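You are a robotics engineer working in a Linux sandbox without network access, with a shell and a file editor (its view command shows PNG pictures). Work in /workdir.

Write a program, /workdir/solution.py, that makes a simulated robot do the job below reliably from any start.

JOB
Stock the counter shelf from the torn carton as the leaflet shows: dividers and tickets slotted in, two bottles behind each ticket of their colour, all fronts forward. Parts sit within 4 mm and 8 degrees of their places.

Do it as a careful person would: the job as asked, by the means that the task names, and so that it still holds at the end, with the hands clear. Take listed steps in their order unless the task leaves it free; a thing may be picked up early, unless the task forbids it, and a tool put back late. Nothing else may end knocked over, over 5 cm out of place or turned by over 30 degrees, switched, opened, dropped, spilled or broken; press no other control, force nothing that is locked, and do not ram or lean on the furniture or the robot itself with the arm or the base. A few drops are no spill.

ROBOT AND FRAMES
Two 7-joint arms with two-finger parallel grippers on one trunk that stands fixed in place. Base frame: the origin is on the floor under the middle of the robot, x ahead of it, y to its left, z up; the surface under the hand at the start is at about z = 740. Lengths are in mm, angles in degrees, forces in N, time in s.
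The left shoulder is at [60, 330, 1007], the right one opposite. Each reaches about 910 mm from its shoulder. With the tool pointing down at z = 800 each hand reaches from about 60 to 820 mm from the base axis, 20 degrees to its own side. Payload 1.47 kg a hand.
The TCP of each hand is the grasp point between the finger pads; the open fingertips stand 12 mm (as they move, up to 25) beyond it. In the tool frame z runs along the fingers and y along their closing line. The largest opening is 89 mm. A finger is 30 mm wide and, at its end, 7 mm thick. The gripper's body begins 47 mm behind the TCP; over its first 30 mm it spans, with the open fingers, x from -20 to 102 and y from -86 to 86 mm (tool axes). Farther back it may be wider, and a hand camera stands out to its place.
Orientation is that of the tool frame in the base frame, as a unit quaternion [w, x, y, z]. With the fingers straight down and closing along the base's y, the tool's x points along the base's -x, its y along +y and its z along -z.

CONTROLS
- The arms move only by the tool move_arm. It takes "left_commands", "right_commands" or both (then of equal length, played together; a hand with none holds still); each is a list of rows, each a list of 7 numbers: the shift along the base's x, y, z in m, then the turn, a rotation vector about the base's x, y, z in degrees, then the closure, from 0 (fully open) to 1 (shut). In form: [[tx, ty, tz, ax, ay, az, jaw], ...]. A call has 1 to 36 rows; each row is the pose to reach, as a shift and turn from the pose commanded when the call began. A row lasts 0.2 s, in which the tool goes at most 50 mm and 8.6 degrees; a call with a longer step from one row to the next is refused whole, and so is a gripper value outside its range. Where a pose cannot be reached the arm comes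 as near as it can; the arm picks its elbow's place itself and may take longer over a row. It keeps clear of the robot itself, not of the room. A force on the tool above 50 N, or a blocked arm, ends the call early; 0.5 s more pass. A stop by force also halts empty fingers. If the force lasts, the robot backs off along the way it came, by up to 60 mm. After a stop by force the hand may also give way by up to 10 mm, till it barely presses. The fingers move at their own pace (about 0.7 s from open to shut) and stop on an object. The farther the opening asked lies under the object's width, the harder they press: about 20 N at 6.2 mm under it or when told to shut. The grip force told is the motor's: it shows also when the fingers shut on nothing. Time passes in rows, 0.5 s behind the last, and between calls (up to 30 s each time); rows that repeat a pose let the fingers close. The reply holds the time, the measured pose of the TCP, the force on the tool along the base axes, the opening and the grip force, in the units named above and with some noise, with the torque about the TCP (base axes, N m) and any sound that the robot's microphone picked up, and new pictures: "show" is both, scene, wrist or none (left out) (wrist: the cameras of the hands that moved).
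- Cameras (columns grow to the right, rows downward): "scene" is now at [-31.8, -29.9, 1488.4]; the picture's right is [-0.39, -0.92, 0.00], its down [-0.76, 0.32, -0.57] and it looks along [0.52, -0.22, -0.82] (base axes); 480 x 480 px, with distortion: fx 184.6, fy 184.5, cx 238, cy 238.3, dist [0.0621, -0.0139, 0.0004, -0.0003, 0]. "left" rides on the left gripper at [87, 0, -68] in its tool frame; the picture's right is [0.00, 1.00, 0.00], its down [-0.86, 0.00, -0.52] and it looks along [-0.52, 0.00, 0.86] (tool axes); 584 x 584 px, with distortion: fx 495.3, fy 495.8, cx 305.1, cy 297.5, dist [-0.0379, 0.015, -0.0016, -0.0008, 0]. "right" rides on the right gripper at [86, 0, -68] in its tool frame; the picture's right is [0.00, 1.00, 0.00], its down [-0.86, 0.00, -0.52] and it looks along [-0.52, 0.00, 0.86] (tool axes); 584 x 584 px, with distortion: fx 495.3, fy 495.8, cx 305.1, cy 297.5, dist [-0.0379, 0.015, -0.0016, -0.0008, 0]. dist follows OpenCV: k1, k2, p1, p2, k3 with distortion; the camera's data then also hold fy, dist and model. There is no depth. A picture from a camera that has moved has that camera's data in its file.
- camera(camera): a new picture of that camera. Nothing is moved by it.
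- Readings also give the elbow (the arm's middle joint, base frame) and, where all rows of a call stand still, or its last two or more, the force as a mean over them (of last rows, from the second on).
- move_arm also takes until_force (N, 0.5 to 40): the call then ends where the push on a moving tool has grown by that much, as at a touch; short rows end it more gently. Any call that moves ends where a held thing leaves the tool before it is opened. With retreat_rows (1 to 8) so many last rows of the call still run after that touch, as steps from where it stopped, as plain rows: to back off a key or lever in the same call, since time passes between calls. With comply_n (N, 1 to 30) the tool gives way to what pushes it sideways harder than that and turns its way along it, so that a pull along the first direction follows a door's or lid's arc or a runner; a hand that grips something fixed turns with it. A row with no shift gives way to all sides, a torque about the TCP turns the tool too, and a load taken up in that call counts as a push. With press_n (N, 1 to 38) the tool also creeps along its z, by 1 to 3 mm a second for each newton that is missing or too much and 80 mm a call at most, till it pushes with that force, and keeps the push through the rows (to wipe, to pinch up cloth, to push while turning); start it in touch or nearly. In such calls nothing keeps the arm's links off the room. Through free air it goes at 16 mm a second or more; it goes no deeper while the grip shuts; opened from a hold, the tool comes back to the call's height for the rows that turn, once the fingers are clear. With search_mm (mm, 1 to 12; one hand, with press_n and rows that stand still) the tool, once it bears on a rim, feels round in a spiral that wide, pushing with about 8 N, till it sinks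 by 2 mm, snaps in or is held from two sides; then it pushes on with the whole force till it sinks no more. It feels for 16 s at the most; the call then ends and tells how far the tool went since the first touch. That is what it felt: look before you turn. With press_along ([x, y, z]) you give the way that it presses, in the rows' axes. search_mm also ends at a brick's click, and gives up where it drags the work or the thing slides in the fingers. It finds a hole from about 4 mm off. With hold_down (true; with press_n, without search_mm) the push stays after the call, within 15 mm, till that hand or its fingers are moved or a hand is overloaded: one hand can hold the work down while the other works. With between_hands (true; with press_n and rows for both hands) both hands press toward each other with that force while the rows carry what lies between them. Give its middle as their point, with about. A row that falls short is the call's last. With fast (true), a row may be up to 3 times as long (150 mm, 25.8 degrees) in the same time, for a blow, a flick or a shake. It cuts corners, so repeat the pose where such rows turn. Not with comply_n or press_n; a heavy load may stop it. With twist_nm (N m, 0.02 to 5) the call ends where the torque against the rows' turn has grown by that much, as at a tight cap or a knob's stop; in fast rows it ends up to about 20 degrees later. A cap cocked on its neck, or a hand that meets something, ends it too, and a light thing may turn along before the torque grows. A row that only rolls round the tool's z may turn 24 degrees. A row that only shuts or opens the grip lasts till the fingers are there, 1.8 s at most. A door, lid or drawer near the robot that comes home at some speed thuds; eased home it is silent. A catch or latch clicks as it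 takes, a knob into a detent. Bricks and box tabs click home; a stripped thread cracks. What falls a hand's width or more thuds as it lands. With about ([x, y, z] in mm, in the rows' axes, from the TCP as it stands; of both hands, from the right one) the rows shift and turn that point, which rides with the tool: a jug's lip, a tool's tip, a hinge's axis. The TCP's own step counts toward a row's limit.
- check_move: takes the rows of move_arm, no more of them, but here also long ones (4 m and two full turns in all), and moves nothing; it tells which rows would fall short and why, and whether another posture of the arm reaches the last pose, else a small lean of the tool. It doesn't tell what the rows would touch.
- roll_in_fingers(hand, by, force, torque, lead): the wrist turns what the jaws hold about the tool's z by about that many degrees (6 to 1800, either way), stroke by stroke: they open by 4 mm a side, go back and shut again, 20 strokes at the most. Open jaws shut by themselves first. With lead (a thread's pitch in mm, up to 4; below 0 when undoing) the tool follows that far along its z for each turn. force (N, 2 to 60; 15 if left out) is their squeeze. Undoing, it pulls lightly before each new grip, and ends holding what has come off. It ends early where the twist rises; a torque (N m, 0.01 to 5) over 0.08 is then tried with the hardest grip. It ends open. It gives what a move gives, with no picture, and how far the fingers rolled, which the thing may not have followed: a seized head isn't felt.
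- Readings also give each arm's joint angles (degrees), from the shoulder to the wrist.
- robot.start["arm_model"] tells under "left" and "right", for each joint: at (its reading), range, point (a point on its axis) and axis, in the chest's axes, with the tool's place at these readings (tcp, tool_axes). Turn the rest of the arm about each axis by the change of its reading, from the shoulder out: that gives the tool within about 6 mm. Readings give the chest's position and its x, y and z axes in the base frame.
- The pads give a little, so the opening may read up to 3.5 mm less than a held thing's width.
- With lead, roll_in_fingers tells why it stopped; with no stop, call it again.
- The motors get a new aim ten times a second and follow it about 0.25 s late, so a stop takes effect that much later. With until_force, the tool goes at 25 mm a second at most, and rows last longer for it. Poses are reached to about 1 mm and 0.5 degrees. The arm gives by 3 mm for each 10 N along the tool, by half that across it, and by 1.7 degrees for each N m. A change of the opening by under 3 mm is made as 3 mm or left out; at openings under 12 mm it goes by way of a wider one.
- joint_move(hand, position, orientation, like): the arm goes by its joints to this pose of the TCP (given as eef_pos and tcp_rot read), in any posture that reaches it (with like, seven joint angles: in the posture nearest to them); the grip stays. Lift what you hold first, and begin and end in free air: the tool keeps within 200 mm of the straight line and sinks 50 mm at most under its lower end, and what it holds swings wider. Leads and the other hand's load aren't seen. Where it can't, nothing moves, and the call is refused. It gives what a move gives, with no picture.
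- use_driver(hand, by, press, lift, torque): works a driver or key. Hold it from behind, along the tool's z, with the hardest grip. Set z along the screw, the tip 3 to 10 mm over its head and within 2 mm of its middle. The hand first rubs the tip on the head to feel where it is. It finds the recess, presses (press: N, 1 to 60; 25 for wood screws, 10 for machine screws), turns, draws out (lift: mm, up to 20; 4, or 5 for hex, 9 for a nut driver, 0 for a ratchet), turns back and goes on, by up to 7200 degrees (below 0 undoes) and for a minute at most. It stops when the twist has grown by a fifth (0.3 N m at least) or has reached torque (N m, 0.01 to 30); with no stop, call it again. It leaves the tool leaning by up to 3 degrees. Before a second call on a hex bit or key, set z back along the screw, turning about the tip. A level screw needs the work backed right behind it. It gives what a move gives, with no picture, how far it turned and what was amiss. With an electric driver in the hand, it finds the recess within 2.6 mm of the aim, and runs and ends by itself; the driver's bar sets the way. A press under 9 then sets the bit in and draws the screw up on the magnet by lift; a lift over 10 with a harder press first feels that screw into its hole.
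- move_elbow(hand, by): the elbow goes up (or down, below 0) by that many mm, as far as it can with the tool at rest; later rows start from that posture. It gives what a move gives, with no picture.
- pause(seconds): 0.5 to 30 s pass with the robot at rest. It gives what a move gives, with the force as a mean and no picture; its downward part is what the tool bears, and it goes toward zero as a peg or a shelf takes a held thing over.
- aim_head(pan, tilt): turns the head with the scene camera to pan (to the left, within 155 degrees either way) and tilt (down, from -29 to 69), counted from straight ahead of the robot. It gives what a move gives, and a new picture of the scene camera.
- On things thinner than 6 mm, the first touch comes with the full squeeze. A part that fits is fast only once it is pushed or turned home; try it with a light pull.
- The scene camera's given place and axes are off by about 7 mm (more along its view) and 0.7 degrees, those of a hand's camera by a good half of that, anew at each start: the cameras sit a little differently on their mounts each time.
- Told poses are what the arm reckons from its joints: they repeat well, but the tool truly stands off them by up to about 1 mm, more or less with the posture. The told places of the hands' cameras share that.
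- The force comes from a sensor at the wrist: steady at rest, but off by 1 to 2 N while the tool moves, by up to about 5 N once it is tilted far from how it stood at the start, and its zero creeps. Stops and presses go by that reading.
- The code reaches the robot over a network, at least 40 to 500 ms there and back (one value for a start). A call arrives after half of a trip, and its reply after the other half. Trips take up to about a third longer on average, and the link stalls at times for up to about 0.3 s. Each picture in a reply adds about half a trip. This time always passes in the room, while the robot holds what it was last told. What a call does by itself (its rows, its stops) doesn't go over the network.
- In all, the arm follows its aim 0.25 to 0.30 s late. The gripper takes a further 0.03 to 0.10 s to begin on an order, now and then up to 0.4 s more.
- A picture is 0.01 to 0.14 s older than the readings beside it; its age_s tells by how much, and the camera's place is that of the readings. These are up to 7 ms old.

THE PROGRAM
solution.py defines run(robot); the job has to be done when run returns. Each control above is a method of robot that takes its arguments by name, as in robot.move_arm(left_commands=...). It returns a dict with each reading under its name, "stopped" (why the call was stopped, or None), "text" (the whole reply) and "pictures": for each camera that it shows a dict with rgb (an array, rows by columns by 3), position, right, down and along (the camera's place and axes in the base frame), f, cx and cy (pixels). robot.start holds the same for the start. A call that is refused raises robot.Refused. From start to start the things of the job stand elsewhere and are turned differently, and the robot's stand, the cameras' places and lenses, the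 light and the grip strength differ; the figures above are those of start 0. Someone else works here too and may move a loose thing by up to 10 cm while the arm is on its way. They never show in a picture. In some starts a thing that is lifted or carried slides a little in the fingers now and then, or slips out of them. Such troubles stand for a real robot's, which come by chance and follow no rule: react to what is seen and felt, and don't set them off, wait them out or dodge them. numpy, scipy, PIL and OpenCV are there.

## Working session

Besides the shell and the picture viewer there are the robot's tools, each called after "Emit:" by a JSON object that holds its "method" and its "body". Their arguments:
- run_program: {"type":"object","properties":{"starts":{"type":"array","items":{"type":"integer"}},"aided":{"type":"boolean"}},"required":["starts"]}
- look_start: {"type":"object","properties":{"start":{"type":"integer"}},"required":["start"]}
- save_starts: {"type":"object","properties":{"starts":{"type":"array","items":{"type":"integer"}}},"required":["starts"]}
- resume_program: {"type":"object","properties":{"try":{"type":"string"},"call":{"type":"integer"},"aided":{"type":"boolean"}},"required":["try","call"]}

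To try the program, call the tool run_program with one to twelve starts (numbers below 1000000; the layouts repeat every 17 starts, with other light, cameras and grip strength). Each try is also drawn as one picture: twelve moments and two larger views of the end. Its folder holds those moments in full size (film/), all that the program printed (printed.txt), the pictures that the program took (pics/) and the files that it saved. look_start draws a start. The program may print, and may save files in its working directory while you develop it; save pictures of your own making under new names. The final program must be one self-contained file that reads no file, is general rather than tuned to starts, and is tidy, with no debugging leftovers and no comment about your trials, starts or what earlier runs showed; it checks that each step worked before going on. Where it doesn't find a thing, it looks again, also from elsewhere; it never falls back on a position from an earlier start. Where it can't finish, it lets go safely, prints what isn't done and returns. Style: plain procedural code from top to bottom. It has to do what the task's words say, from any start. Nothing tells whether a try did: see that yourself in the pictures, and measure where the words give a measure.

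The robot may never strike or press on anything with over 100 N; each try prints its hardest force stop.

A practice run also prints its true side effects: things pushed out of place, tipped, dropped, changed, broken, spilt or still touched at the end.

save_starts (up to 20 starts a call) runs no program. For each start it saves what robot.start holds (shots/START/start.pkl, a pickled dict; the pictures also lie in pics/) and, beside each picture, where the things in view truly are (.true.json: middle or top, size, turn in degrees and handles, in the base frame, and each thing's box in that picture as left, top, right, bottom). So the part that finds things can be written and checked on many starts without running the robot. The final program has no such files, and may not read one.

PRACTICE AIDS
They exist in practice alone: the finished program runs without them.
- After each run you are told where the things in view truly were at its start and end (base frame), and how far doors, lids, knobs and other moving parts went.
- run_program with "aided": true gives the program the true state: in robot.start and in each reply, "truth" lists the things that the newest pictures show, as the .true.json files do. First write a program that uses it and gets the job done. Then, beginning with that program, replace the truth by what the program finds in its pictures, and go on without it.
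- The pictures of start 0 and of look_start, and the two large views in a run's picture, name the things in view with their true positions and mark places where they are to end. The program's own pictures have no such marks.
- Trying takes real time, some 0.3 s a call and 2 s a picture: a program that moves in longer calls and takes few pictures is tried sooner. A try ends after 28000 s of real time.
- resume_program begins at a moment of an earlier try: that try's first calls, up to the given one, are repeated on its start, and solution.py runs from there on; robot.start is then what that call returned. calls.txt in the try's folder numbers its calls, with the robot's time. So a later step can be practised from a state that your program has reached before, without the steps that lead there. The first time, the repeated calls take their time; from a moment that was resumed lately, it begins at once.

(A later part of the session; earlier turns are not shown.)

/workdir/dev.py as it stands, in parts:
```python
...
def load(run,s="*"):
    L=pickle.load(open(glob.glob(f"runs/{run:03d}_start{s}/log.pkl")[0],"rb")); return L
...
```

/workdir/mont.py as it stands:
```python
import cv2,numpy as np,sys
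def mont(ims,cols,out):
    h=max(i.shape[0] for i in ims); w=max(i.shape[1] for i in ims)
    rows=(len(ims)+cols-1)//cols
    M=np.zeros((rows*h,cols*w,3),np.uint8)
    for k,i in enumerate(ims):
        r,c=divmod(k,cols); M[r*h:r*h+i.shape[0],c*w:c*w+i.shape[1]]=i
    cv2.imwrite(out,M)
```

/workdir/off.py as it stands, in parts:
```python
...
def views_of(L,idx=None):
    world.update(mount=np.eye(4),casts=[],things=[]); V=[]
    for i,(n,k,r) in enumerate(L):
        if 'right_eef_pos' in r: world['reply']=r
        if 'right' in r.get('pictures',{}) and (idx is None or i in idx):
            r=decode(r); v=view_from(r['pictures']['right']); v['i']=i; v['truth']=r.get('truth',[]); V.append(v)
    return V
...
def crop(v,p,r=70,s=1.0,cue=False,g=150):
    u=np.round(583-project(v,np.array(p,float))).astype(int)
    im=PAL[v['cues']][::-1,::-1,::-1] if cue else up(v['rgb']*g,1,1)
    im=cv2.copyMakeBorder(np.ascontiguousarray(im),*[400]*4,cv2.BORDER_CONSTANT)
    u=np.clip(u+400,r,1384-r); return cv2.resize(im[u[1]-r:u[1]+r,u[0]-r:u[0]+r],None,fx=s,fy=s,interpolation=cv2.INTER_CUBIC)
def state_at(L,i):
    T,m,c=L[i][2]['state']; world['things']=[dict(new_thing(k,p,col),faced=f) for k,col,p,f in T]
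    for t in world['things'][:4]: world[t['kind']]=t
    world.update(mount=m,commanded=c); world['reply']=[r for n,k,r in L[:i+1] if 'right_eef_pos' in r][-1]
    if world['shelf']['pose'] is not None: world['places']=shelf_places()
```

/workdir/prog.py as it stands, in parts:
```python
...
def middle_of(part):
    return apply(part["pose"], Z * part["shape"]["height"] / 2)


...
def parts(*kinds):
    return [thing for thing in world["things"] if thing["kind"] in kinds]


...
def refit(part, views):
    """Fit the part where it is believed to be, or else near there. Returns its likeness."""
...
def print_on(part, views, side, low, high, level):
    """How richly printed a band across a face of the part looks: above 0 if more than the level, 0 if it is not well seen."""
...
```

```bash
cd /workdir && cat src/f_travel.py src/g_looking.py src/h_planning.py
```

```text
# ------------------------------------------------------------------ keeping clear of things

MAP_CORNER = np.array([0, -1100])
MAP_SIZE = np.array([1200, 1700])
WALLS = (440.0, -605.0)  # the back and right walls, from the middle of the shelf


def relief(things):
    """The height of the highest thing over each square millimetre of the table."""
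    heights = np.full(MAP_SIZE, table_height(), np.float32)
    boxes = boxes_of(things)
    for box, ends in zip(boxes, corners(boxes)[..., :2]):
        (x0, y0), (x1, y1) = (np.clip(end - MAP_CORNER, 0, MAP_SIZE).astype(int) for end in (ends.min(0), ends.max(0) + 1))
        start = (lattice(np.arange(x0, x1) + MAP_CORNER[0], np.arange(y0, y1) + MAP_CORNER[1], [0.0])[:, :, 0] - box[3]) @ box[:3].T
        low, high = ((side * box[4] - start) / (box[:3, 2] + 1e-9) for side in (-1, 1))
        enter, leave = np.minimum(low, high).max(2), np.maximum(low, high).min(2)
        heights[x0:x1, y0:y1] = np.maximum(heights[x0:x1, y0:y1], np.where(enter < leave, leave, 0))
    return heights


def widened(heights, margin):
    return cv2.dilate(heights, np.ones((2 * margin + 1, 2 * margin + 1), np.uint8))


def height_at(heights, points):
    cells = np.clip(np.round(points[..., :2]) - MAP_CORNER, 0, MAP_SIZE - 1).astype(int)
    return heights[cells[..., 0], cells[..., 1]]


def skin_of(boxes, spacing):
    """Points all over the faces of the boxes."""
    points = []
    for box in boxes:
        grid = lattice(*(np.linspace(-1, 1, int(2 * half / spacing) + 2) for half in box[4])).reshape(-1, 3)
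        points.append(box[3] + (grid[abs(grid).max(1) == 1] * box[4]) @ box[:3])
    return np.concatenate(points)


@functools.cache
def hand_points(width):
    return np.concatenate([skin_of(finger_boxes(width), 5), skin_of(PALM_BOXES, 8)])


def headroom(pose, points, heights):
    """How far the points, carried by the tool at this pose, are above the relief."""
    points = apply(pose, points)
    if world["shelf"]["pose"] is not None:
        x, y, _ = apply(inverse(world["shelf"]["pose"]), points).T
        if x.max() > WALLS[0] or y.min() < WALLS[1]:
            return -np.inf
    return (points[:, 2] - height_at(heights, points)).min()


def route(end, points, heights, bow):
    """Up, across in a bow and down again, just so high that the points stay above the relief."""
    start = world["commanded"]
    aside = heading(bearing(end[:3, 3] - start[:3, 3] + X * 0.1) + 90)
    level = min(start[2, 3], end[2, 3])
    while level < 1260:
        first, last = (shifted(pose, Z * max(0, level - pose[2, 3])) for pose in (start, end))
        line = [first] + between(first, last)
        across = [shifted(pose, aside * bow * np.sin(t)) for pose, t in zip(line, np.linspace(0, np.pi, len(line)))]
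        up, across, down = ([eased(pose, pose[:3, 3]) for pose in leg] for leg in (between(start, first), across, between(last, end)))
        lack = -min(headroom(pose, points, heights) for pose in across)
        if min(pose[0, 3] for pose in across) < min(start[0, 3], end[0, 3], TABLE_FRONT + 90) - 1:
            return None
        if lack <= 0:
            return up + across + across[-1:] + down[:-1] + [end]
        level += min(lack + 3, 60)
    return None


def travel(end, width=None, load=None):
    """Take the hand, and what it holds, over everything to the pose. Returns what move returns."""
    heights = widened(relief(others(load)), 16)
    points = hand_points(round(max(width or 0, opening())))
    if load is not None:
        points = np.concatenate([points, skin_of(placed(load["shape"]["boxes"], inverse(load["grip"])), 8)])
    floor = table_height() + (140 if load is None or load["kind"] == "bottle" else 0)
    bows = (0, 70, -70, 140, -140)
    routes = (route(end, points, np.maximum(heights, floor) + 32, bow) for bow in bows)
    routes = (poses for poses in routes if poses)
    if load is None:
        poses = next(routes, None)
    else:
        poses = min(routes, default=None, key=lambda poses: np.sum(
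            1 + ((height_at(heights, np.array(poses)[:, :3, 3]) - table_height()) / 45) ** 2))
    return move(poses, width) if poses else "short"


# ------------------------------------------------------------------ looking

# Places of the hand for an overview (x, y, yaw). Those on the right are counted from the shelf's y.
LEFT_OUTLOOKS = ((450, -200, -20), (380, 120, -30), (450, 150, -60), (410, -80, -90), (380, -110, -60), (580, -110, -60), (450, -140, -100))
RIGHT_OUTLOOKS = ((600, -200, -120), (640, -290, -160), (560, -60, -200), (630, -80, -250), (410, -280, -270), (340, -300, -310),
                  (480, -360, -330), (560, -360, -320))
LEAST_SCORE = {"shelf": 0.7, "rack": 0.3, "carton": 0.3, "leaflet": 0.2}


def snapshot():
    return view_from(world["robot"].camera(camera="right")["pictures"]["right"])


def look_from(poses):
    views = []
    for pose in poses:
        travel(pose, WIDE_OPEN)
        views.append(snapshot())
        raise_elbow()
    return views


def outlooks(places, shift):
    poses = [frame((x + shift[0], y + shift[1], 1150), tool_rotation(yaw, -Y * 9)) for x, y, yaw in places]
    return [eased(pose, pose[:3, 3]) for pose in poses]


def overview(shift=(0, 0)):
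    """Views of the whole table. The shelf is found on the way, as it tells where the wall is."""
    views = look_from(outlooks(LEFT_OUTLOOKS, shift))
    if world["shelf"]["pose"] is None:
        score, pose = locate("shelf", views)
        if score < LEAST_SCORE["shelf"]:
            return views
        world["shelf"]["pose"] = pose
    return views + look_from(outlooks(RIGHT_OUTLOOKS, (shift[0], world["shelf"]["pose"][1, 3] + shift[1])))


def find_fixtures():
    """Find shelf, rack, carton and leaflet. Returns the views, or None if one stays unfound."""
    views = []
    for shift in ((0, 0), (60, 50), (-30, -50)):
        views += overview(shift)
        for kind in MARKS:
            score, pose = locate(kind, views)
            world[kind]["pose"] = pose if score > LEAST_SCORE[kind] else None
        if all(world[kind]["pose"] is not None for kind in MARKS):
            return views
    return None


def calibrate():
    """Fit the shelf, the rack and the camera's seat from close by. Returns the views, or None on a poor fit."""
    shelf, rack = world["shelf"], world["rack"]
    views = []
    for aside in (0, -25):
        views += look_from([viewpoint(apply(thing["pose"], (x, 0, 35)), yaw + aside, 31, 340) for thing, x, yaw in (
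            (shelf, 0, -250), (shelf, -20, -170), (shelf, -20, -90), (shelf, 0, -20), (rack, 0, -10), (rack, 0, -90), (rack, 0, -170))])
        for stages in (((4, 14), (4, 8)), ((3, 4), (3, 0), (2, 0), (2, 0)), ()):
            for plate, pose in zip(parts("divider") + parts("ticket"), socket_poses("divider") + socket_poses("ticket")):
                plate["pose"] = pose
            fit([shelf, rack], views, stages, calibrate=True)
        if min(edge_support(shelf, views), edge_support(rack, views)) > SURE:
            return views
    return None


def read_tickets(views):
    """Give each ticket in the rack the colour that it shows."""
    tickets = parts("ticket")
    shares = np.zeros((len(tickets), len(LANES)))
    for (i, ticket), (j, colour) in itertools.product(enumerate(tickets), enumerate(LANES)):
        ticket["colour"] = colour
        shares[i, j] = colour_support(ticket, showing(ticket, views))
    for i, j in zip(*optimize.linear_sum_assignment(-shares)):
        tickets[i]["colour"] = list(LANES)[j]


def find_bottles(views):
    voxels = voxels_of(views)
    for upright, bottle in itertools.product((True, False), parts("bottle")):
        if bottle["pose"] is None:
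            search_bottle(bottle, views, voxels, upright)


def vantages(part):
    """Three viewpoints: one that shows a face of the part well, and two that are as unlike it as can be."""
    middle = middle_of(part)
    points = apply(part["pose"], part["shape"]["mesh"][1:-1, 2::5].reshape(-1, 3))
    boxes, heights = boxes_of(others(part)), widened(relief(others()), 16)
    poses = [viewpoint(middle, yaw, tilt, 300) for yaw, tilt in itertools.product(range(0, 360, 15), (20, 35, 50))]
    poses = [pose for pose in poses if reachable(pose) and headroom(pose, hand_points(WIDE_OPEN), heights) > 32]
    if not poses:
        return []
    eyes = np.array([apply(pose, LENS) for pose in poses])
    sights = unit(eyes - middle)
    frontal = sights @ -part["pose"][:3, 1]
    merit = (0.4 + abs(frontal)) * np.array([1.1 - screened(eye, points, boxes).mean() for eye in eyes])
    chosen = [np.argmax(merit * (1 + 0.2 * np.sign(frontal)))]
    for _ in range(2):
        chosen.append(np.argmax(merit * np.linalg.norm(sights[:, None] - sights[chosen], axis=2).min(1)))
    poses = sorted((poses[i] for i in chosen), key=lambda pose: yaw_and_swing(pose)[0])
    now, low, high = (yaw_and_swing(pose)[0] for pose in (world["commanded"], poses[0], poses[-1]))
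    return poses if abs(now - low) < abs(now - high) else poses[::-1]


def inspect(part):
    """Look at the part from close by and bring its pose and facing up to date. False if it is not there."""
    part["views"] = look_from(vantages(part))
    if refit(part, part["views"]) < SURE:
        return False
    read_facing(part, part["views"])
    return True


# ------------------------------------------------------------------ choosing a grip

HOVER = 80.0
TICKET_DROP = 7.0  # the fingers do not fit beside a ticket's slot, so it is let go this far above its seat
FAIR_COST = {"divider": 35, "ticket": 20, "bottle": 34}
ROOM = ((6, 20, 0), (4, 14, 3), (2, 9, 7), (1, 7, 11))  # margin round the fingers, their opening beyond the part, cost
PADS = {  # closing axis, middle of the pads on the part (x, z), cost
    "bottle": [(Y, 0, z, cost) for z, cost in ((87, 0), (95, 1), (75, 3), (102, 5), (110, 11), (122, 18), (137, 26))]
    + [(X, 0, z, cost) for z, cost in ((75, 25), (87, 26), (60, 26), (100, 30), (40, 34), (120, 40))],
    "divider": [(Y, x, z, abs(x) / 2 + abs(z - 30) / 2) for x in (0, -20, 20, -45, 45, -62, 62) for z in (30, 38, 46, 18, 56, 2)]
    + [(Z, x, 29, 30 + abs(x) / 3) for x in (0, -15, 15, -30, 30, -42, 42)],
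    "ticket": [(Y, x, z, abs(x) / 2 + min(2 * abs(z - 33), 24)) for x in (0, -12, 12, -25, 25) for z in (31, 33, 35, 37, 40, 43, 21, 10, 0)]
    + [(X, 0, z, 30 + abs(z - 28) / 2) for z in (28, 21, 35, 14, 7)] + [(Z, x, 21.5, 34 + abs(x) / 2) for x in (0, -9, 9, -17, 17)],
}
# How far below the middle of a lying part the fingers reach when they take it by its sides, and the cost.
DEPTHS = {"bottle": ((11, 0), (5, 6)), "divider": ((4, 0), (1, 4)), "ticket": ((4, 0), (1, 4))}


def width_at(part, axis, height):
    mesh = part["shape"]["mesh"][1:-1]
    if axis[2]:
        return part["shape"]["height"]
    return 2 * np.interp(height + np.array([-12, 0, 12]), mesh[:, 0, 2], (mesh @ axis).max(1)).max()


def grips(part):
    """The ways to take the part from above, cheapest first.

    Each has the tool's pose on the part once it is held (grip) and before the fingers have
    turned it straight (entry), the part's width between the pads and the gap needed to get there.
    """
    found, up = [], part["pose"][2, :3]
    lying = abs(up[1]) > 0.6
    for axis, x, z, cost in PADS[part["kind"]]:
        width, by_faces = width_at(part, axis, z), bool(axis[1])
        twists = (0, -15, 15, -30, 30) if part["kind"] == "bottle" and by_faces and tilt_of(up) < 1 else (0,)
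        depths = DEPTHS[part["kind"]] if lying and not by_faces else ((np.inf, 0),) * (by_faces or part["kind"] == "bottle")
        ways = [turn(axis, angle) @ (-Y if axis[2] else -Z) for angle in range(-180, 180, 5)]
        for way, flip, twist, (depth, shallowness) in itertools.product([way for way in ways if tilt_of(Z * -(way @ up)) < 66], (-1, 1), twists, depths):
            rotation = np.c_[np.cross(flip * axis, way), flip * axis, way]
            excess = max(0, 12 * abs(way[1]) + 14 * abs(rotation[1, 0]) - depth)
            grip = frame((x, excess * np.sign(up[1]), z) + way * (12 - fingertip(width)), rotation)
            found.append(dict(cost=cost + abs(twist) + shallowness + (tilt_of(Z * -(way @ up)) / 12) ** 2, grip=grip, entry=standing(0, 0, 0, twist) @ grip,
                              width=width, gap=width + abs(twist) * 0.75, exact=by_faces and not twist, edgewise=not by_faces and part["kind"] != "bottle"))
    return sorted(found, key=lambda choice: choice["cost"])


def strain(pose, rise):
    """How awkward it is for the arm to be at the pose, to come to it along the fingers, and to rise from it."""
    if not (reachable(pose) and reachable(pose @ frame(-Z * HOVER)) and reachable(shifted(pose, Z * rise))):
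        return np.inf
    return max(0, 280 - stretch(pose)) / 10 + max(0, abs(yaw_and_swing(pose)[0] - azimuth(pose[:3, 3]) + 168) - 110) / 8


def room_for(pose, gap, width, maps):
    """The cost of the best room that the fingers have at the pose, and how far they may open there."""
    for (_, extra, cost), heights in zip(ROOM, maps):
        opened = round(min(gap + extra, WIDE_OPEN))
        if all(headroom(pose @ frame(-Z * back), hand_points(jaws), heights) > 0.8
               for back, jaws in ((0, opened), (0, round(width)), (HOVER / 2, opened), (HOVER, opened))):
            return cost, opened
    return np.inf, None


def plan_for(part, goals, exact, ignored=()):
    """The cheapest way to take the part to one of the goals (cost, pose), or None."""
    if not goals:
        return None
    heights = relief(others(part, *ignored))
    maps = [widened(heights, margin) for margin, _, _ in ROOM]
    body, palm = grown(part["shape"]["boxes"], 3), skin_of(PALM_BOXES[:3], 10)
    drop = TICKET_DROP if exact and part["kind"] == "ticket" and not is_near(part, goals[0][1]) else 0
    best, least = None, np.inf
    for choice in grips(part):
        if choice["cost"] >= least:
            break
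        source = part["pose"] @ choice["entry"]
        cost = choice["cost"] + strain(source, 30)
        if cost >= least or (exact and not choice["exact"]) or within(apply(choice["grip"], palm), body).any():
            continue
        tightness, opened = room_for(source, choice["gap"], choice["width"], maps)
        for goal_cost, goal in goals:
            target = shifted(goal @ choice["grip"], Z * drop)
            lean = tilt_of(-target[:3, 2])
            total = cost + tightness + goal_cost + (lean / 12) ** 2
            if total < least and lean < (50 if exact else 66):
                total += strain(target, 90)
                if total < least:
                    crowding, released = room_for(target, choice["gap"], choice["width"], maps)
                    if total + crowding < least:
                        least = total + crowding
                        best = dict(choice, cost=least, opened=opened, released=released, goal=goal, target=target)
    return best


def parking_spots(part, room):
    """A few free spots on the table, away from shelf and rack and well within reach, each with its cost."""
    spots = lattice(np.arange(TABLE_FRONT + 50 + room, 720, 20), np.arange(-800, 260, 20), [table_height()]).reshape(-1, 3)
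    span = np.linalg.norm((spots - SHOULDER)[:, :2], axis=1)
    heights, fixtures = relief(others(part)), relief([world["shelf"], world["rack"]])
    costs = np.linalg.norm(spots - middle_of(part), axis=1) / 80 + np.maximum(0, 380 - span) / 20
    for margin, cost, relevant in ((room, np.inf, heights), (room + 25, 6, heights), (90, 8, fixtures), (130, 3, fixtures)):
        costs[height_at(widened(relevant, margin), spots) > table_height() + 1] += cost
    costs[(span > 650) | (apply(inverse(world["shelf"]["pose"]), spots)[:, 1] < WALLS[1] + 130)] = np.inf
    return [(costs[i], spots[i]) for i in np.argsort(costs)[:25:5]]


def standing_goals(part, quarter_turns=(0,)):
    """Where the part can be stood and taken up again: a bottle on the table, a plate in a free socket of the rack."""
    if part["kind"] == "bottle":
        return [(cost + abs(heading(yaw)[1]), standing(*spot, yaw)) for cost, spot in parking_spots(part, 45) for yaw in range(0, 360, 30)]
    half_width, _, half_height = part["shape"]["boxes"][0, 4]
    stances = [frame(Z * (half_width if quarters else half_height), turn(Z, yaw) @ turn(Y, 90 * quarters)) @ frame(-Z * half_height)
               for quarters in quarter_turns for yaw in (0, 180)]
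    return [(max(0, np.linalg.norm((socket[:3, 3] - SHOULDER)[:2]) - 660) / 5, socket @ stance) for socket in free_sockets(part) for stance in stances]


def lying_goals(part):
    """Where the part can be laid flat on the table, with the face up that is up now."""
    _, half_depth, half_height = part["shape"]["boxes"][0, 4]
    stance = frame(Z * half_depth, turn(X, 90 if part["pose"][2, 1] > 0 else -90)) @ frame(-Z * half_height)
    return [(cost, standing(*spot, yaw) @ stance) for cost, spot in parking_spots(part, 42 if part["kind"] == "ticket" else 80)[:3:2] for yaw in range(0, 360, 45)]


def leading_to(part, goals, further):
    """Those of the goals from which one of the further goals can be reached, with that move's cost added."""
    plans = [plan_for(dict(part, pose=pose), further, False, [part] + parts("bottle")) for _, pose in goals]
    return [(cost + plan["cost"], pose) for (cost, pose), plan in zip(goals, plans) if plan]


def stages(part, place):
    """The goals for the part's next move, best first: its place, else stances from which it can be gripped better.

    Each comes with whether it is the place itself, and the cost from which the next ones are preferred.
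    """
    direct = place is not None and part["faced"]
    if direct:
        yield goals_at(place, part), True, np.inf if is_near(part, place["pose"]) else FAIR_COST[part["kind"]] + 15 * part["moves"]
    goals = standing_goals(part)
    yield goals, False, np.inf
    if direct:
        yield goals_at(place, part), True, np.inf
    if part["kind"] != "bottle":
        stances = standing_goals(part, (-1, 1))
        on_end = leading_to(part, stances, goals)
        yield on_end, False, np.inf
        yield leading_to(part, [stance for stance in stances if not any(stance[1] is pose for _, pose in on_end)], on_end), False, np.inf
        goals = goals + [(cost + 40, pose) for cost, pose in on_end]
    yield leading_to(part, lying_goals(part), goals), False, np.inf


def shelf_places():
    """What goes where, in the leaflet's order."""
    spots = [("divider", None, standing(0, y, SHELF_FLOOR, 0)) for y in DIVIDER_SLOTS[::-1]]
    spots += [("ticket", colour, standing(TICKET_SLOT[0], y, TICKET_SLOT[1], -90)) for colour, y in LANES.items()]
    spots += [("bottle", colour, standing(x, y, SHELF_FLOOR, -90)) for x in BOTTLE_ROWS for colour, y in LANES.items()]
    return [dict(kind=kind, colour=colour, pose=world["shelf"]["pose"] @ pose, tries=0, fittings=0) for kind, colour, pose in spots]


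def offset_from(part, place):
    """How far the part is from the place, in distance and angle. A divider may stand either way round."""
    middle = frame(Z * part["shape"]["height"] / 2)
    turns = (0, 180) if part["kind"] == "divider" else (0,)
    return min((difference(part["pose"] @ standing(0, 0, 0, yaw) @ middle, place["pose"] @ middle) for yaw in turns), key=lambda pair: pair[1])


def goals_at(place, part):
    """Where to set the part down for this place.

    A bottle may be set down short of its place, where the one behind it leaves the fingers more room, and be eased back later.
    """
    if place["kind"] == "divider":
        return [(0, place["pose"] @ standing(0, 0, 0, yaw)) for yaw in (0, 180)]
    if place["kind"] == "ticket":
        return [(0, place["pose"])]
    shorts = (0,) if is_near(part, place["pose"]) else (0, 4, 8, 11)
    return [(min(short, 4 + short / 4), place["pose"] @ frame(-Y * short)) for short in shorts]


def is_near(part, pose):
    """Whether the part can be eased into the pose without being lifted out."""
    distance, angle = difference(part["pose"], pose)
    if part["kind"] == "bottle":
        return distance < 18 and angle < 30 and tilt_of(part["pose"][:3, 2]) < 1
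    return distance < 4 and angle < 14
```

```bash
cd /workdir && cat src/i_handling.py src/y_run.py && cat dev_head.py exp5.py mk.py ed.py sh.sh ev.sh off.py
```

```text
# ------------------------------------------------------------------ handling

def withdraw(width):
    """Open the fingers, draw them back and rise over everything."""
    move([], width, hold=3)
    back = world["commanded"] @ frame(-Z * HOVER)
    high = shifted(back, Z * max(0, table_height() + 225 - back[2, 3]))
    move([eased(pose, pose[:3, 3]) for pose in [back] + between(back, high)], step=27)


def take(part, plan):
    """Grip the part, after a last look from just over it. False if it is not held."""
    if travel(part["pose"] @ plan["entry"] @ frame(-Z * HOVER), plan["opened"]):
        return False
    view = snapshot()
    part["views"].append(view)
    refit(part, part["views"])
    print("HOVER", round(edge_support(part, [view]), 2))
    part["doubted"] = edge_support(part, [view]) < 0.45 and not part["doubted"]
    if part["doubted"]:
        return False
    entry = part["pose"] @ plan["entry"]
    growth = fingertip(plan["width"]) - fingertip(plan["opened"])
    move([entry @ frame(-Z * HOVER), entry @ frame(Z * (growth + 3) * plan["edgewise"])], step=4, until_force=3 if plan["edgewise"] else 5)
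    depth = (inverse(entry) @ measured_pose())[2, 3]
    if plan["edgewise"] and depth > -4:
        # The fingertips have found what the plate lies on. They grow longer as they shut, so they back off by that much.
        deeper = frame(Z * (depth - growth))
        plan.update(grip=plan["grip"] @ deeper, target=plan["target"] @ deeper)
        move([entry @ deeper])
        print("EDGE", round(depth - growth, 1))
    if depth > -4:
        move([], 0, hold=3)
        if max(0.8, plan["width"] - 5) < opening() < plan["gap"] + 4:
            part["grip"] = plan["grip"]
            return True
    print("MISS", round(depth, 1), opening())
    withdraw(plan["opened"])
    return False


def lower(part, target):
    """Carry the held part over the target and let it down until it stands. Returns None, or what went amiss."""
    heights = widened(relief(others(part)), 8)
    rise = 32 - headroom(target, skin_of(placed(part["shape"]["boxes"], inverse(part["grip"])), 8), heights)
    clear_of_wall = -3 * world["shelf"]["pose"][:3, 0] * (part["kind"] == "divider")
    trouble = travel(shifted(target, Z * rise + clear_of_wall), load=part)
    if trouble:
        return trouble
    path = [shifted(target, Z * min(rise, 48) + aside) for aside in (clear_of_wall, 0)]
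    trouble = move(path + [shifted(target, -Z * (0 if part["kind"] == "ticket" else 4))], step=3, until_force=4)
    early = measured_pose()[2, 3] - target[2, 3]
    print("DOWN", trouble, round(early, 1))
    if trouble == "touch" and early > (40 if part["kind"] == "bottle" else 2):
        trouble = move([], press_n=8, search_mm=7, press_along=[0, 0, -1])
        world["commanded"] = measured_pose()
        early = measured_pose()[2, 3] - target[2, 3]
        print("SEARCH", trouble, round(early, 1))
    return "lost" if trouble == "lost" else "caught" if early > 40 else None


def transfer(part, plan):
    """Move the part as planned. Returns "missed", "lost" or "set down"."""
    if not take(part, plan):
        return "missed"
    source, target = world["commanded"], plan["target"]
    if is_near(part, plan["goal"]):
        trouble = move([shifted(source, Z), shifted(target, Z), target], step=2, until_force=10)
    else:
        trouble = lower(part, target)
    if trouble in ("caught", "short", "touch"):
        trouble = lower(part, source)
        plan = dict(plan, goal=source @ inverse(plan["grip"]), released=plan["opened"])
    part["pose"] = (measured_pose() @ inverse(plan["grip"])) if trouble == "lost" else plan["goal"]
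    by_body = plan["exact"] and plan["grip"][2, 3] < 130
    part.update(views=[], moves=part["moves"] + 1, squared=trouble is None and (by_body or part["squared"]))
    withdraw(plan["released"])
    return "lost" if trouble == "lost" else "set down"


# ------------------------------------------------------------------ the job

def candidates(place):
    return [part for part in parts(place["kind"]) if part["colour"] == place["colour"] and part["pose"] is not None]


def sits_at(part, place):
    """Whether the part is in the place. The aim is well inside the tolerance, and nearer to it after each try."""
    distance, angle = offset_from(part, place)
    allowed = min((1.5 if part["kind"] == "bottle" else 2.2) + 0.4 * place["fittings"], 3.2)
    return part["faced"] and distance < allowed and angle < min(3.5 + 0.9 * place["fittings"], 7.7)


def is_filled(place):
    return any(sits_at(part, place) for part in candidates(place))


def is_loose(part):
    return not any(sits_at(part, place) for place in world["places"] if place["kind"] == part["kind"] and place["colour"] == part["colour"])


def take_stock(spot):
    """Look round the spot and over the whole table, drop what is no longer where it was, and search for all that is missing."""
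    spot = np.r_[spot[:2], table_height() + 30]
    views = look_from([viewpoint(spot, yaw, 25, 400) for yaw in azimuth(spot) - np.array([255, 180, 105, 30])]) + overview()
    for part in parts("divider", "ticket", "bottle"):
        if part["pose"] is not None and refit(part, showing(part, views)) < SURE and not inspect(part):
            forget(part)
    score, pose = locate("carton", views)
    if score > LEAST_SCORE["carton"]:
        world["carton"]["pose"] = pose
    find_bottles(views)
    for plate in parts("divider", "ticket"):
        if plate["pose"] is None:
            search_plate(plate, views, spot)
    print("STOCK", [(p["kind"], p["colour"], None if p["pose"] is None else middle_of(p).round().tolist()) for p in parts("divider", "ticket", "bottle") if p["moves"] and not p["views"] and (p["pose"] is None or is_loose(p))])


def forget(part):
    """Give up the part's pose, and note where it was last."""
    world["last seen"] = middle_of(part)
    part.update(pose=None, faced=False, squared=False, views=[])


def blocker_of(part, goals, exact, plan, movable):
    """One of the movable parts without which this part would be much easier to move, or None."""
    ends = np.array([middle_of(part), goals[0][1][:3, 3]])[:, :2]
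    gaps = [np.linalg.norm(ends - middle_of(other)[:2], axis=1).min() for other in movable]
    near = [movable[i] for i in np.argsort(gaps) if gaps[i] < 220][:4]
    for count in range(1, len(near) + 1):
        easier = plan_for(part, goals, exact, near[:count])
        if easier and (plan is None or easier["cost"] < plan["cost"] - 12):
            return near[count - 1]
    return None


def advance(part, place=None, depth=0):
    """One move that brings the part to its place, or to where it can be gripped better, or another part out of its way."""
    if not part["views"] and not inspect(part):
        forget(part)
        return
    if place and sits_at(part, place):
        return
    bottles = [other for other in others(part) if other["kind"] == "bottle"]
    for movable, choices in zip(([bottle for bottle in bottles if is_loose(bottle)], bottles), itertools.tee(stages(part, place))):
        for goals, exact, limit in choices:
            plan = plan_for(part, goals, exact)
            blocker = blocker_of(part, goals, exact, plan, movable) if goals and depth < 2 and (plan is None or plan["cost"] > 12) else None
            if blocker:
                part["views"] = []
                return advance(blocker, None, depth + 1)
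            if plan and plan["cost"] < limit:
                print("PLAN", part["kind"], part["colour"], exact, round(plan["cost"], 1), plan["grip"][:3, 3].round(), "lean", round(tilt_of(-(part["pose"] @ plan["entry"])[:3, 2])), round(tilt_of(-(plan["goal"] @ plan["grip"])[:3, 2])), plan["opened"], plan["released"], plan["goal"][:3, 3].round())
                outcome = transfer(part, plan)
                if exact and outcome == "set down":
                    place["fittings"] += 1
                if outcome == "lost" or not inspect(part):
                    print("RESULT lost")
                    return forget(part)
                print("RESULT", outcome, part["faced"], np.round(offset_from(part, place), 1) if place else "")
                return
    print("NOPLAN", part["kind"], part["colour"])
    forget(part)
    if place:
        place["tries"] += 3


def review():
    """Look at the stocked shelf from all round and measure each part anew."""
    shelf = world["shelf"]["pose"]
    views = look_from([viewpoint(apply(shelf, (-20, y, 80)), yaw, 40, 380) for y, yaw in ((-60, -30), (60, -20), (0, -90), (0, -170), (0, -260))])
    for part in parts("divider", "ticket", "bottle"):
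        if part["pose"] is None:
            continue
        score = refit(part, showing(part, views))
        print("REVIEW", part["kind"], part["colour"], round(score, 2), np.round(min(offset_from(part, p) for p in world["places"]), 1))


def run(robot):
    world.update(robot=robot, reply=robot.start, jaw=0.0, mount=np.eye(4), casts=[])
    world.update({kind: new_thing(kind, None) for kind in MARKS}, commanded=measured_pose())
    world["things"] = [world[kind] for kind in MARKS] + [new_thing(kind, None) for kind in ["divider"] * 3 + ["ticket"] * 4]
    world["things"] += [new_thing("bottle", None, colour) for colour in LANES for _ in range(2)]
    stow_left_arm()
    views = find_fixtures()
    close_views = calibrate() if views else None
    if not close_views:
        print("Nothing is done: the shelf, the rack, the carton or the leaflet was not found.")
        return
    read_tickets(close_views)
    find_bottles(views + close_views)
    world["places"] = shelf_places()
    while True:
        place = next((place for place in world["places"] if not is_filled(place)), None)
        if place is None or place["tries"] >= 12:
            break
        place["tries"] += 1
        loose = [part for part in candidates(place) if is_loose(part)]
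        if loose:
            advance(min(loose, key=lambda part: offset_from(part, place)[0]), place)
        if "last seen" in world or not loose:
            take_stock(world.get("last seen", place["pose"][:3, 3]))
            world.pop("last seen", None)
    review()
    for place in world["places"]:
        if not is_filled(place):
            print("Not done:", place["colour"] or "a", place["kind"], "is not in its place.")

# ---- development wrapper
import pickle as _pk, time as _tm, traceback as _tb
_LOG = []
class _Rec:
    def __init__(s, r):
        s._r = r; s.start = r.start; s.Refused = r.Refused; s._keep('start', {}, r.start)
    def _keep(s, name, kw, rep):
        d = dict(rep)
        d['pictures'] = {k: {**p, 'rgb': cv2.imencode('.png', p['rgb'])[1]} for k, p in rep.get('pictures', {}).items()}
        d['state'] = ([(t['kind'], t['colour'], t['pose'], t['faced']) for t in world.get('things', [])], world.get('mount'), world.get('commanded'))
        _LOG.append((name, kw, d))
    def __getattr__(s, name):
        def f(**kw):
            try: rep = getattr(s._r, name)(**kw)
            except s.Refused as e:
                _LOG.append((name, kw, {'refused': str(e)})); print('  REFUSED', name, e); raise
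            s._keep(name, kw, rep)
            if 'right_eef_pos' in rep:
                ex = [l[:230].replace('the force on the tool changed by as much as was asked', 'TOUCH').split('; the commanded pose now')[0] for l in rep['text'].split('\n') if not l.startswith(('left_', 'right_', 'chest', 'head', 'time_s', 'right joints', 'stops so far'))]
                print(f"  #{len(_LOG)-1} t{rep['time_s']} {name[:5]} {rep['right_eef_pos']} w{rep['right_gripper_width']} F{rep['right_wrist_force']} j{np.round(rep['right_joint angles']).astype(int).tolist()}", 'PIC' if rep.get('pictures') else '', ex or '')
            elif name == 'check_move' and 'short' in rep['text']: print('  check', rep['text'][:200])
            return rep
        return f
_run = run
def run(robot):
    t = _tm.process_time()
    try: _run(_Rec(robot))
    except Exception: print('CRASH', _tb.format_exc())
    _pk.dump(_LOG, open('log.pkl', 'wb')); print('CPU', round(_tm.process_time() - t)); print('\n' * 3000)

_lower, _move, _seen = lower, move, []
_rng = None
_CHANCE = dict(divider=1.0, ticket=1.0, bottle=0.0)
_LAST = 7
def lower(part, target):
    global move, _rng
    if _rng is None:
        _rng = np.random.default_rng(int(world["robot"].start["pictures"]["right"]["f"] * 1000))
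    first = not any(part is p for p in _seen)
    _seen.append(part)
    if not first or _rng.random() > _CHANCE[part["kind"]]:
        return _lower(part, target)
    def cut(poses, *a, **k):
        n = int(_rng.uniform(1.5, len(poses) + 1)); _move(poses[:n]); _move([], opening() + 14, hold=4); print("CUT", len(_LOG), n, len(poses), measured_pose()[:3, 3].round()); return "lost"
    move = cut
    try: return _lower(part, target)
    finally: move = _move
_places = shelf_places
def shelf_places(): return _places()[:_LAST]
import sys,glob
src=''.join(open(f).read() for f in sorted(glob.glob('src/[a-y]_*.py')))
open('prog.py','w').write(src)
extra=''.join(open(f).read() for f in sys.argv[1:] if f!='final')
open('solution.py','w').write(src.rstrip()+'\n' if 'final' in sys.argv else src+extra+open('dev_head.py').read())
def sub(p,a,b):
    p='src/'+p; s=open(p).read(); assert s.count(a)==1,(p,s.count(a),a[:60]); open(p,'w').write(s.replace(a,b))
def redef(p,name,new):
    import re
    p='src/'+p; s=open(p).read()
    m=re.search(r'^def '+name+r'\(.*?(?=^\S|\Z)',s.replace('def '+name+'(','def '+name+'(',1),re.S|re.M) 
    i=s.index('def '+name+'('); m=re.compile(r'\n\n+(?=\S)').search(s,i); j=m.start() if m else len(s.rstrip())
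    open(p,'w').write(s[:i]+new.strip('\n')+s[j:])
#!/bin/bash
# summary of a try
grep -v '^$' $1/printed.txt | grep -vE "^  #[0-9]+ .*\] +(PIC )?$|left joints|TOUCH" | sed -e 's/ j\[[^]]*\]//' -e 's/np.float64//g' -e 's/  */ /g' -e 's/\. / /g' -e 's/\.\]/]/g' -e 's/None //' -e 's/set down //' | cut -c1-${2:-200} | awk '/^(HOVER|DOWN|SEARCH|RESULT|EDGE|MISS|CUT)/{printf " | %s",$0; next} /^REVIEW/{if(!r)printf "\nREVIEW"; r=1; $1="";printf " |%s",$0; next} {r=0; printf "\n%s",$0} END{print ""}' | sed -e 's/HOVER/H/' -e 's/RESULT/R/' -e 's/DOWN/D/g' -e 's/^PLAN //'
#!/bin/bash
# only what is unusual in the tries of one run
for d in runs/$1_start*; do echo "== $d"; ./sh.sh $d 300 | python3 -c "
import sys,re
n=0
for l in sys.stdin.read().split('\n'):
    m=re.search(r'R True \[ *([\d.]+) +([\d.]+) *\]',l); h=re.search(r'H ([\d.]+)',l); d=re.search(r'D (touch )?(-?[\d.]+)',l); c=re.search(r'(True|False) ([\d.]+) \[',l)
    if l.startswith('REVIEW'):
        print('REVIEW',' |'.join(x for x in l.split('|')[1:] if (lambda f:f[0]<0.75 or f[1]>2.2 or f[2]>4)([float(v) for v in re.findall(r'[\d.]+',x)]))); continue
    plain=c and h and float(h[1])>0.5 and 'SEARCH' not in l and (not d or abs(float(d[2]))<1.5) and 'R True' in l and (float(c[2])<20 or not d) and (c[1]=='False' or (m and (float(m[1])<2.2 or 7<float(m[1])<12) and float(m[2])<4))
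    if plain: n+=1
    elif l: print(l)
print(n,'plain moves')
"; done
from dev import *
import importlib, prog, time
from prog import *
def views_of(L,idx=None):
    world.update(mount=np.eye(4),casts=[],things=[]); V=[]
    for i,(n,k,r) in enumerate(L):
        if 'right_eef_pos' in r: world['reply']=r
        if 'right' in r.get('pictures',{}) and (idx is None or i in idx):
            r=decode(r); v=view_from(r['pictures']['right']); v['i']=i; v['truth']=r.get('truth',[]); V.append(v)
    return V
def truth_of(L): return list({tuple(t['centre']):t for n,k,r in L for t in r.get('truth',[])}.values())
def fixtures_true(T):
    d=max([t['centre'] for t in T if 'divider' in t['name']],key=lambda c:c[1]); rack=np.array([d[0],d[1]-100,740.]); return rack+[-20,-300,0],rack
def xyz(P): return np.round(np.r_[P[:3,3],bearing(P[:3,0])],1).tolist()
PAL=np.zeros((256,3),np.uint8); PAL[1:10]=[(0,0,0),(255,0,255),(255,255,0),(0,0,255),(0,200,0),(0,255,255),(110,60,0),(255,160,60),(200,200,200)]; PAL[0]=(120,120,120); PAL[255]=(90,0,0)
def draw(v,things,s=1.0,g=150):
    im=up(v['rgb']*g,s,1)
    for t in things:
        p,n,o=find_edges(t,v,3)
        for u,k in zip((583.5-project(v,p))*s-.5,o): cv2.circle(im,tuple(np.round(u).astype(int).tolist()),0 if s<1.5 else 1,(0,255,0) if abs(k)<1.5 else (0,0,255),-1)
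    return im
def setup(V,survey,close):
    for k in MARKS: world[k]=new_thing(k,locate(k,survey)[1])
    world['things']=[world[k] for k in MARKS]
    plates=[new_thing(k,p) for k in ('ticket','divider') for p in socket_poses(k)]; world['things']+=plates
    for st in (((4,14),(4,8)),((3,4),(3,0),(2,0),(2,0))):
        fit([world['shelf'],world['rack']],close,st,calibrate=True)
        for p,q in zip(plates,socket_poses('ticket')+socket_poses('divider')): p['pose']=q
def restore(run,s):
    """world as after calibration; returns L, views, survey views"""
    L=load(run,s); V=views_of(L)
    world.update({k:new_thing(k,None) for k in MARKS})
    world['things']=[world[k] for k in MARKS]+[new_thing(k,None) for k in ['divider']*3+['ticket']*4]+[new_thing('bottle',None,c) for c in LANES for _ in range(2)]
    for k in MARKS: world[k]['pose']=locate(k,V[:15])[1]
    for st in (((4,14),(4,8)),((3,4),(3,0),(2,0),(2,0)),()):
        for p,q in zip(parts('divider')+parts('ticket'),socket_poses('divider')+socket_poses('ticket')): p['pose']=q
        fit([world['shelf'],world['rack']],V[15:22],st,calibrate=True)
    read_tickets(V[15:22])
    return L,V
def crop(v,p,r=70,s=1.0,cue=False,g=150):
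    u=np.round(583-project(v,np.array(p,float))).astype(int)
    im=PAL[v['cues']][::-1,::-1,::-1] if cue else up(v['rgb']*g,1,1)
    im=cv2.copyMakeBorder(np.ascontiguousarray(im),*[400]*4,cv2.BORDER_CONSTANT)
    u=np.clip(u+400,r,1384-r); return cv2.resize(im[u[1]-r:u[1]+r,u[0]-r:u[0]+r],None,fx=s,fy=s,interpolation=cv2.INTER_CUBIC)
def state_at(L,i):
    T,m,c=L[i][2]['state']; world['things']=[dict(new_thing(k,p,col),faced=f) for k,col,p,f in T]
    for t in world['things'][:4]: world[t['kind']]=t
    world.update(mount=m,commanded=c); world['reply']=[r for n,k,r in L[:i+1] if 'right_eef_pos' in r][-1]
    if world['shelf']['pose'] is not None: world['places']=shelf_places()
```

```bash
cd /workdir && ls runs | tail -12; for d in runs/020_start*; do echo == $d; ./sh.sh $d 220; done; cat dev.py
```

```text
016_start7
016_start9
017_start0
017_start4
017_start7
017_start9
018_start1
018_start10
018_start5
019_start1
020_start10
020_start5
== runs/020_start10

divider True 0.0 [ 0 -0 43] lean 0 0 24 24 [ 615 -229 770] | H 0.89
 #58 t132.9 move_ [635.7, 17.2, 915.0] w18.0 F[0.2, 0.3, -0.1] ['heard: thud'] | CUT 59 5 14 [636 17 915] | R lost
STOCK [('divider', None, [634.0, 13.0, 777.0])]
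divider True 0.8 [ 0 0 43] lean 11 0 24 24 [ 615 -229 770] | H 0.84 | D touch -0.6 | R True [0.6 0.1]
divider True 0.0 [ 0 0 43] lean 0 0 24 24 [ 615 -299 770] | H 0.81 | CUT 134 2 17 [635 58 853] | R lost
STOCK [('divider', None, [634.0, 59.0, 777.0])]
divider True 0.0 [ 0 0 43] lean 0 0 24 24 [ 615 -299 770] | H 0.88 | D touch -0.8 | R True [0.8 0.1]
divider True 0.3 [-1 0 43] lean 5 5 24 24 [ 615 -369 770] | H 0.67 | CUT 215 15 21 [ 507 -230 916] | R lost
STOCK [('divider', None, [383.0, -234.0, 769.0])]
divider True 0.4 [-1 0 43] lean 5 5 24 24 [ 615 -369 770] | H 0.88 | D touch -0.1 | R True [0.7 0.1]
ticket pink True 0.0 [ 0 0 46] lean 0 0 24 24 [ 539 -194 760] | H 0.83 | CUT 294 1 11 [610 -70 822] | R lost
STOCK [('ticket', 'pink', [613.0, -72.0, 770.0])]
ticket pink True 0.4 [ 0 0 46] lean 7 0 24 24 [ 539 -194 760] | H 0.81 | D 0.4 | R True [ 0.5 179.1]
NOPLAN ticket pink
STOCK [('ticket', 'pink', [539.0, -193.0, 781.0])]
ticket pink False 14.0 [ 0 -0 53] lean 1 0 24 24 [610 -71 748] | H 0.81 | D 0.0 | R True [141.7 0.5]
ticket pink True 0.0 [ 0 0 46] lean 0 0 24 24 [ 539 -194 760] | H 0.86 | D 0.0 | R True [0.5 0.7]
ticket yellow True 0.0 [ 0 0 46] lean 0 0 24 24 [ 539 -264 760] | H 0.85
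 #453 t1113.6 move_ [547.8, -57.6, 906.8] w18.0 F[-0.3, -0.2, -0.6] ['heard: thud'] | CUT 454 8 15 [548 -58 907] | R lost
STOCK [('ticket', 'yellow', [554.0, -58.0, 769.0])]
NOPLAN ticket yellow
STOCK [('ticket', 'yellow', [554.0, -58.0, 769.0])]
NOPLAN ticket yellow
STOCK [('ticket', 'yellow', [558.0, -58.0, 774.0])]
STOCK [('ticket', 'yellow', [554.0, -58.0, 769.0])]
NOPLAN ticket yellow
STOCK [('ticket', 'yellow', [554.0, -58.0, 768.0])]
REVIEW | divider 0.87 [0.7 0.1] | divider 0.91 [0.7 0.2] | divider 0.89 [0.5 0 ] | ticket blue 0.91 [126.2 9.6] | ticket pink 0.96 [1 0.3] | ticket black 0.92 [167 90] | ticket yellow 0.93 [137.9 179.8] | bottle pink 0.89 [ 83.3 131 ] | bottle pink 0.92 [143.5 91.7] | bottle yellow 0.0 [414.1 102.3] | bottle yellow 0.94 [265.4 51.5] | bottle blue 0.88 [243.2 162.3] | bottle blue 0.82 [251.5 97.8] | bottle black 0.84 [175.2 111.6] | bottle black 0.87 [344.5 146.9]
Not done: yellow ticket is not in its place.
Not done: blue ticket is not in its place.
Not done: black ticket is not in its place.
CPU 370
== runs/020_start5

divider True 0.0 [ 0 0 43] lean 0 0 24 24 [ 564 -179 770] | H 0.89
 #58 t127.2 move_ [584.6, 67.6, 915.2] w18.0 F[0.0, 0.5, 0.0] ['heard: thud'] | CUT 59 5 14 [585 68 915] | R lost
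STOCK [('divider', None, [585.0, 68.0, 777.0])]
divider True 0.0 [ 0 0 43] lean 0 0 24 24 [ 564 -179 770] | H 0.87 | D touch -0.6 | R True [0.5 0.1]
divider True 0.0 [ 0 0 43] lean 0 0 24 24 [ 564 -249 770] | H 0.92 | CUT 132 2 17 [584 109 853] | R lost
STOCK [('divider', None, [584.0, 110.0, 778.0])]
divider True 0.0 [ 0 -0 43] lean 0 0 24 24 [ 564 -249 770] | H 0.79 | D touch 0.3 | R True [0.5 0.2]
divider True 0.3 [-1 0 43] lean 5 5 24 24 [ 564 -319 770] | H 0.81 | CUT 205 15 21 [ 457 -179 915] | R lost
STOCK [('divider', None, [333.0, -220.0, 742.0])]
divider False 99.9 [ 5 -24 29] lean 30 60 78 78 [613 67 815] | H 0.92 | EDGE 0.5 | D touch 14.0
 #259 t638.2 move_ [579.8, 48.8, 819.9] w58.0 F[0.7, 1.2, 0.8] ['the right tool went since the first touch: [-4.9, 5.1, -12.8]', 'stopped in row 1 (right hand): it sank and bears again, or is held from two sides; the com | SEARCH touch 0.7 | R lost
STOCK [('divider', None, [579.0, 37.0, 780.0])]
divider False 102.7 [ 7 20 29] lean 40 40 78 78 [555 67 815] | H 0.84 | EDGE 3.2 | D touch -0.9 | R True [386.7 90.1]
divider False 47.1 [33 -0 30] lean 0 0 24 24 [613 67 815] | H 0.79 | D touch 0.4 | R True [387.3 90 ]
divider True 31.0 [ 8 -0 40] lean 50 40 24 24 [ 564 -319 770] | H 0.87 | D touch 1.8 | R True [0.8 0.1]
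ticket pink True 0.4 [ 0 0 46] lean 8 0 24 24 [ 489 -144 760] | H 0.87 | CUT 376 1 11 [553 -22 821] | R lost
STOCK [('ticket', 'pink', [562.0, -20.0, 769.0])]
ticket pink True 0.4 [ 0 -0 46] lean 8 0 24 24 [ 489 -144 760] | H 0.87 | D 0.1 | R True [ 0.5 179.3]
NOPLAN ticket pink
STOCK [('ticket', 'pink', None)]
STOCK [('ticket', 'pink', None)]
STOCK [('ticket', 'pink', None)]
STOCK [('ticket', 'pink', None)]
STOCK [('ticket', 'pink', None)]
STOCK [('ticket', 'pink', None)]
STOCK [('ticket', 'pink', None)]
REVIEW | divider 0.9 [0.7 0.1] | divider 0.9 [0.5 0.2] | divider 0.83 [0.9 0.2] | ticket blue 0.83 [125.9 0.5] | ticket black 0.9 [167.4 90.9] | ticket yellow 0.73 [186.3 90.6] | bottle pink 0.85 [152.1 10.1] | bottle pink 0.0 [314.7 96.3] | bottle yellow 0.91 [153.4 112.4] | bottle yellow 0.83 [111.2 92.8] | bottle blue 0.93 [312.2 145.6] | bottle blue 0.74 [449.2 139.5] | bottle black 0.82 [184 143.4] | bottle black 0.81 [127.9 93.9]
Not done: pink ticket is not in its place.
Not done: yellow ticket is not in its place.
Not done: blue ticket is not in its place.
Not done: black ticket is not in its place.
CPU 310
import numpy as np, cv2, pickle, glob
from mont import mont
def load(run,s="*"):
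    L=pickle.load(open(glob.glob(f"runs/{run:03d}_start{s}/log.pkl")[0],"rb")); return L
def decode(rep):
    r=dict(rep); r['pictures']={k:{**p,'rgb':cv2.imdecode(p['rgb'],1)} for k,p in rep.get('pictures',{}).items()}; return r
def pics(L): return [decode(r) for n,k,r in L if 'right' in r.get('pictures',{})]
def up(rgb,s=1.0,g=1.3):
    im=np.clip(rgb[::-1,::-1,::-1].astype(np.float32)*g,0,255).astype(np.uint8)
    return cv2.resize(im,None,fx=s,fy=s,interpolation=cv2.INTER_CUBIC if s>1 else cv2.INTER_AREA)
```

```bash
cd /workdir && python3 mk.py && cat > t16.py <<'E'
from off import *
import sys
run,s=int(sys.argv[1]),sys.argv[2]; a,b=int(sys.argv[3]),int(sys.argv[4])
L=load(run,s)
prev=None
for i in range(a,b):
    n,k,r=L[i]
    if 'state' not in r: continue
    T=[t for t in r['state'][0] if t[0]==sys.argv[5] and t[1]==(sys.argv[6] if sys.argv[6]!='None' else None)]
    cur=[(None if t[2] is None else (np.round(t[2][:3,3]).tolist(),np.round(t[2][:3,1],2).tolist(),np.round(t[2][:3,2],2).tolist()),t[3]) for t in T]
    tr=[(t['name'],t['centre'],t.get('turn_deg')) for t in r.get('truth',[]) if sys.argv[5] in t['name'] and (sys.argv[6] in t['name'] or sys.argv[6]=='None')] if n=='camera' else None
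    if cur!=prev or (n=='camera' and len(sys.argv)>7): print(i,n,cur,tr)
    prev=cur
E
python3 t16.py 20 5 360 470 ticket pink; python3 - <<'E'
from off import *
L=load(20,5)
print([r['truth'][:1] for n,k,r in L[420:430] if n=='camera'][:1])
print([(i,n) for i,(n,k,r) in enumerate(L) if 370<i<470 and n=='camera'])
E
```

```text
360 move_arm [(([558.0, -21.0, 748.0], [1.0, 0.01, -0.01], [0.01, 0.0, 1.0]), False)] None
370 move_arm [(([559.0, -22.0, 748.0], [0.99, 0.01, 0.14], [-0.14, -0.0, 0.99]), True)] None
372 move_arm [(([560.0, -22.0, 748.0], [0.99, 0.0, 0.15], [-0.15, -0.0, 0.99]), True)] None
376 move_arm [(([560.0, -22.0, 776.0], [0.99, -0.0, 0.15], [-0.15, 0.0, 0.99]), True)] None
378 move_arm [(None, False)] None
417 move_arm [(([559.0, -20.0, 748.0], [0.99, 0.01, -0.14], [0.14, -0.01, 0.99]), False)] None
423 move_arm [(([559.0, -21.0, 748.0], [0.99, 0.01, -0.13], [0.13, 0.0, 0.99]), True)] None
425 move_arm [(([559.0, -21.0, 748.0], [0.99, 0.0, -0.14], [0.14, 0.0, 0.99]), True)] None
429 move_arm [(([489.0, -144.0, 760.0], [1.0, 0.0, -0.0], [0.0, -0.0, 1.0]), True)] None
437 move_arm [(None, False)] None
[[{'name': 'shelf divider', 'centre': [565.0, -319.0, 799.0], 'size': [4.0, 133.0, 58.0], 'yaw': -90.0, 'tilt': 0, 'foot_top_z': [770.0, 828.0]}]]
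[(371, 'camera'), (379, 'camera'), (381, 'camera'), (383, 'camera'), (385, 'camera'), (388, 'camera'), (390, 'camera'), (392, 'camera'), (394, 'camera'), (396, 'camera'), (398, 'camera'), (400, 'camera'), (402, 'camera'), (404, 'camera'), (406, 'camera'), (408, 'camera'), (410, 'camera'), (412, 'camera'), (414, 'camera'), (416, 'camera'), (418, 'camera'), (420, 'camera'), (422, 'camera'), (424, 'camera'), (432, 'camera'), (434, 'camera'), (436, 'camera'), (438, 'camera'), (440, 'camera'), (442, 'camera'), (444, 'camera'), (446, 'camera'), (448, 'camera'), (450, 'camera'), (452, 'camera'), (454, 'camera'), (456, 'camera'), (458, 'camera'), (460, 'camera'), (462, 'camera'), (464, 'camera'), (466, 'camera'), (468, 'camera')]
```

```bash
cd /workdir && cat > t17.py <<'E'
from off import *
L=load(20,5); V=views_of(L); byi={v['i']:v for v in V}
rows=[]
for idx,st in (((365,367,369),370),((418,420,422),423),((432,434,436),435)):
    idx=[i for i in byi if idx[0]-1<=i<=idx[-1]]
    state_at(L,st); p=[t for t in parts('ticket') if t['colour']=='pink'][0]
    vs=[byi[i] for i in idx]; print(idx,refit(p,vs))
    for v in vs:
        print(v['i'],[round(print_on(p,[v],s,*b,l),2) for s,b,l in ((-1,(13,31),'pink'),(1,(13,31),'pink'),(-1,(32,41),'name'),(-1,(2,11),'name'))],[ (t['centre'],t['yaw'],t['tilt']) for t in v['truth'] if 'ticket' in t['name'] and np.linalg.norm(np.array(t['centre'])-middle_of(p))<15])
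    rows+= [crop(v,middle_of(p),60,2.5) for v in vs]
cv2.imwrite('v/a.png',np.vstack([np.hstack(rows[i:i+3]) for i in (0,3,6)]))
E
python3 t17.py
```

```text
[365, 367, 369] 0.9139072847682119
365 [np.float32(1.05), 0.0, np.float32(0.74), 0.0] [([558.0, -23.0, 769.0], -90.0, 9)]
367 [0.0, 0.0, 0.0, 0.0] [([558.0, -23.0, 769.0], -90.0, 9)]
369 [0.0, np.float32(-1.07), 0.0, 0.0] [([558.0, -23.0, 769.0], -90.0, 9)]
[418, 420, 422] 0.9039735099337748
418 [0.0, np.float32(-0.57), 0.0, 0.0] [([562.0, -22.0, 769.0], -90.0, 9)]
420 [np.float32(0.95), 0.0, np.float32(0.87), 0.0] [([562.0, -22.0, 769.0], -90.0, 9)]
422 [np.float32(1.64), 0.0, np.float32(1.33), 0.0] [([562.0, -22.0, 769.0], -90.0, 9)]
[432, 434, 436] 0.9285714285714286
432 [np.float32(1.57), 0.0, np.float32(0.94), 0.0] [([489.0, -144.0, 781.0], -90.0, 0)]
434 [0.0, 0.0, 0.0, 0.0] [([489.0, -144.0, 781.0], -90.0, 0)]
436 [0.0, np.float32(1.93), 0.0, 0.0] [([489.0, -144.0, 781.0], -90.0, 0)]
```

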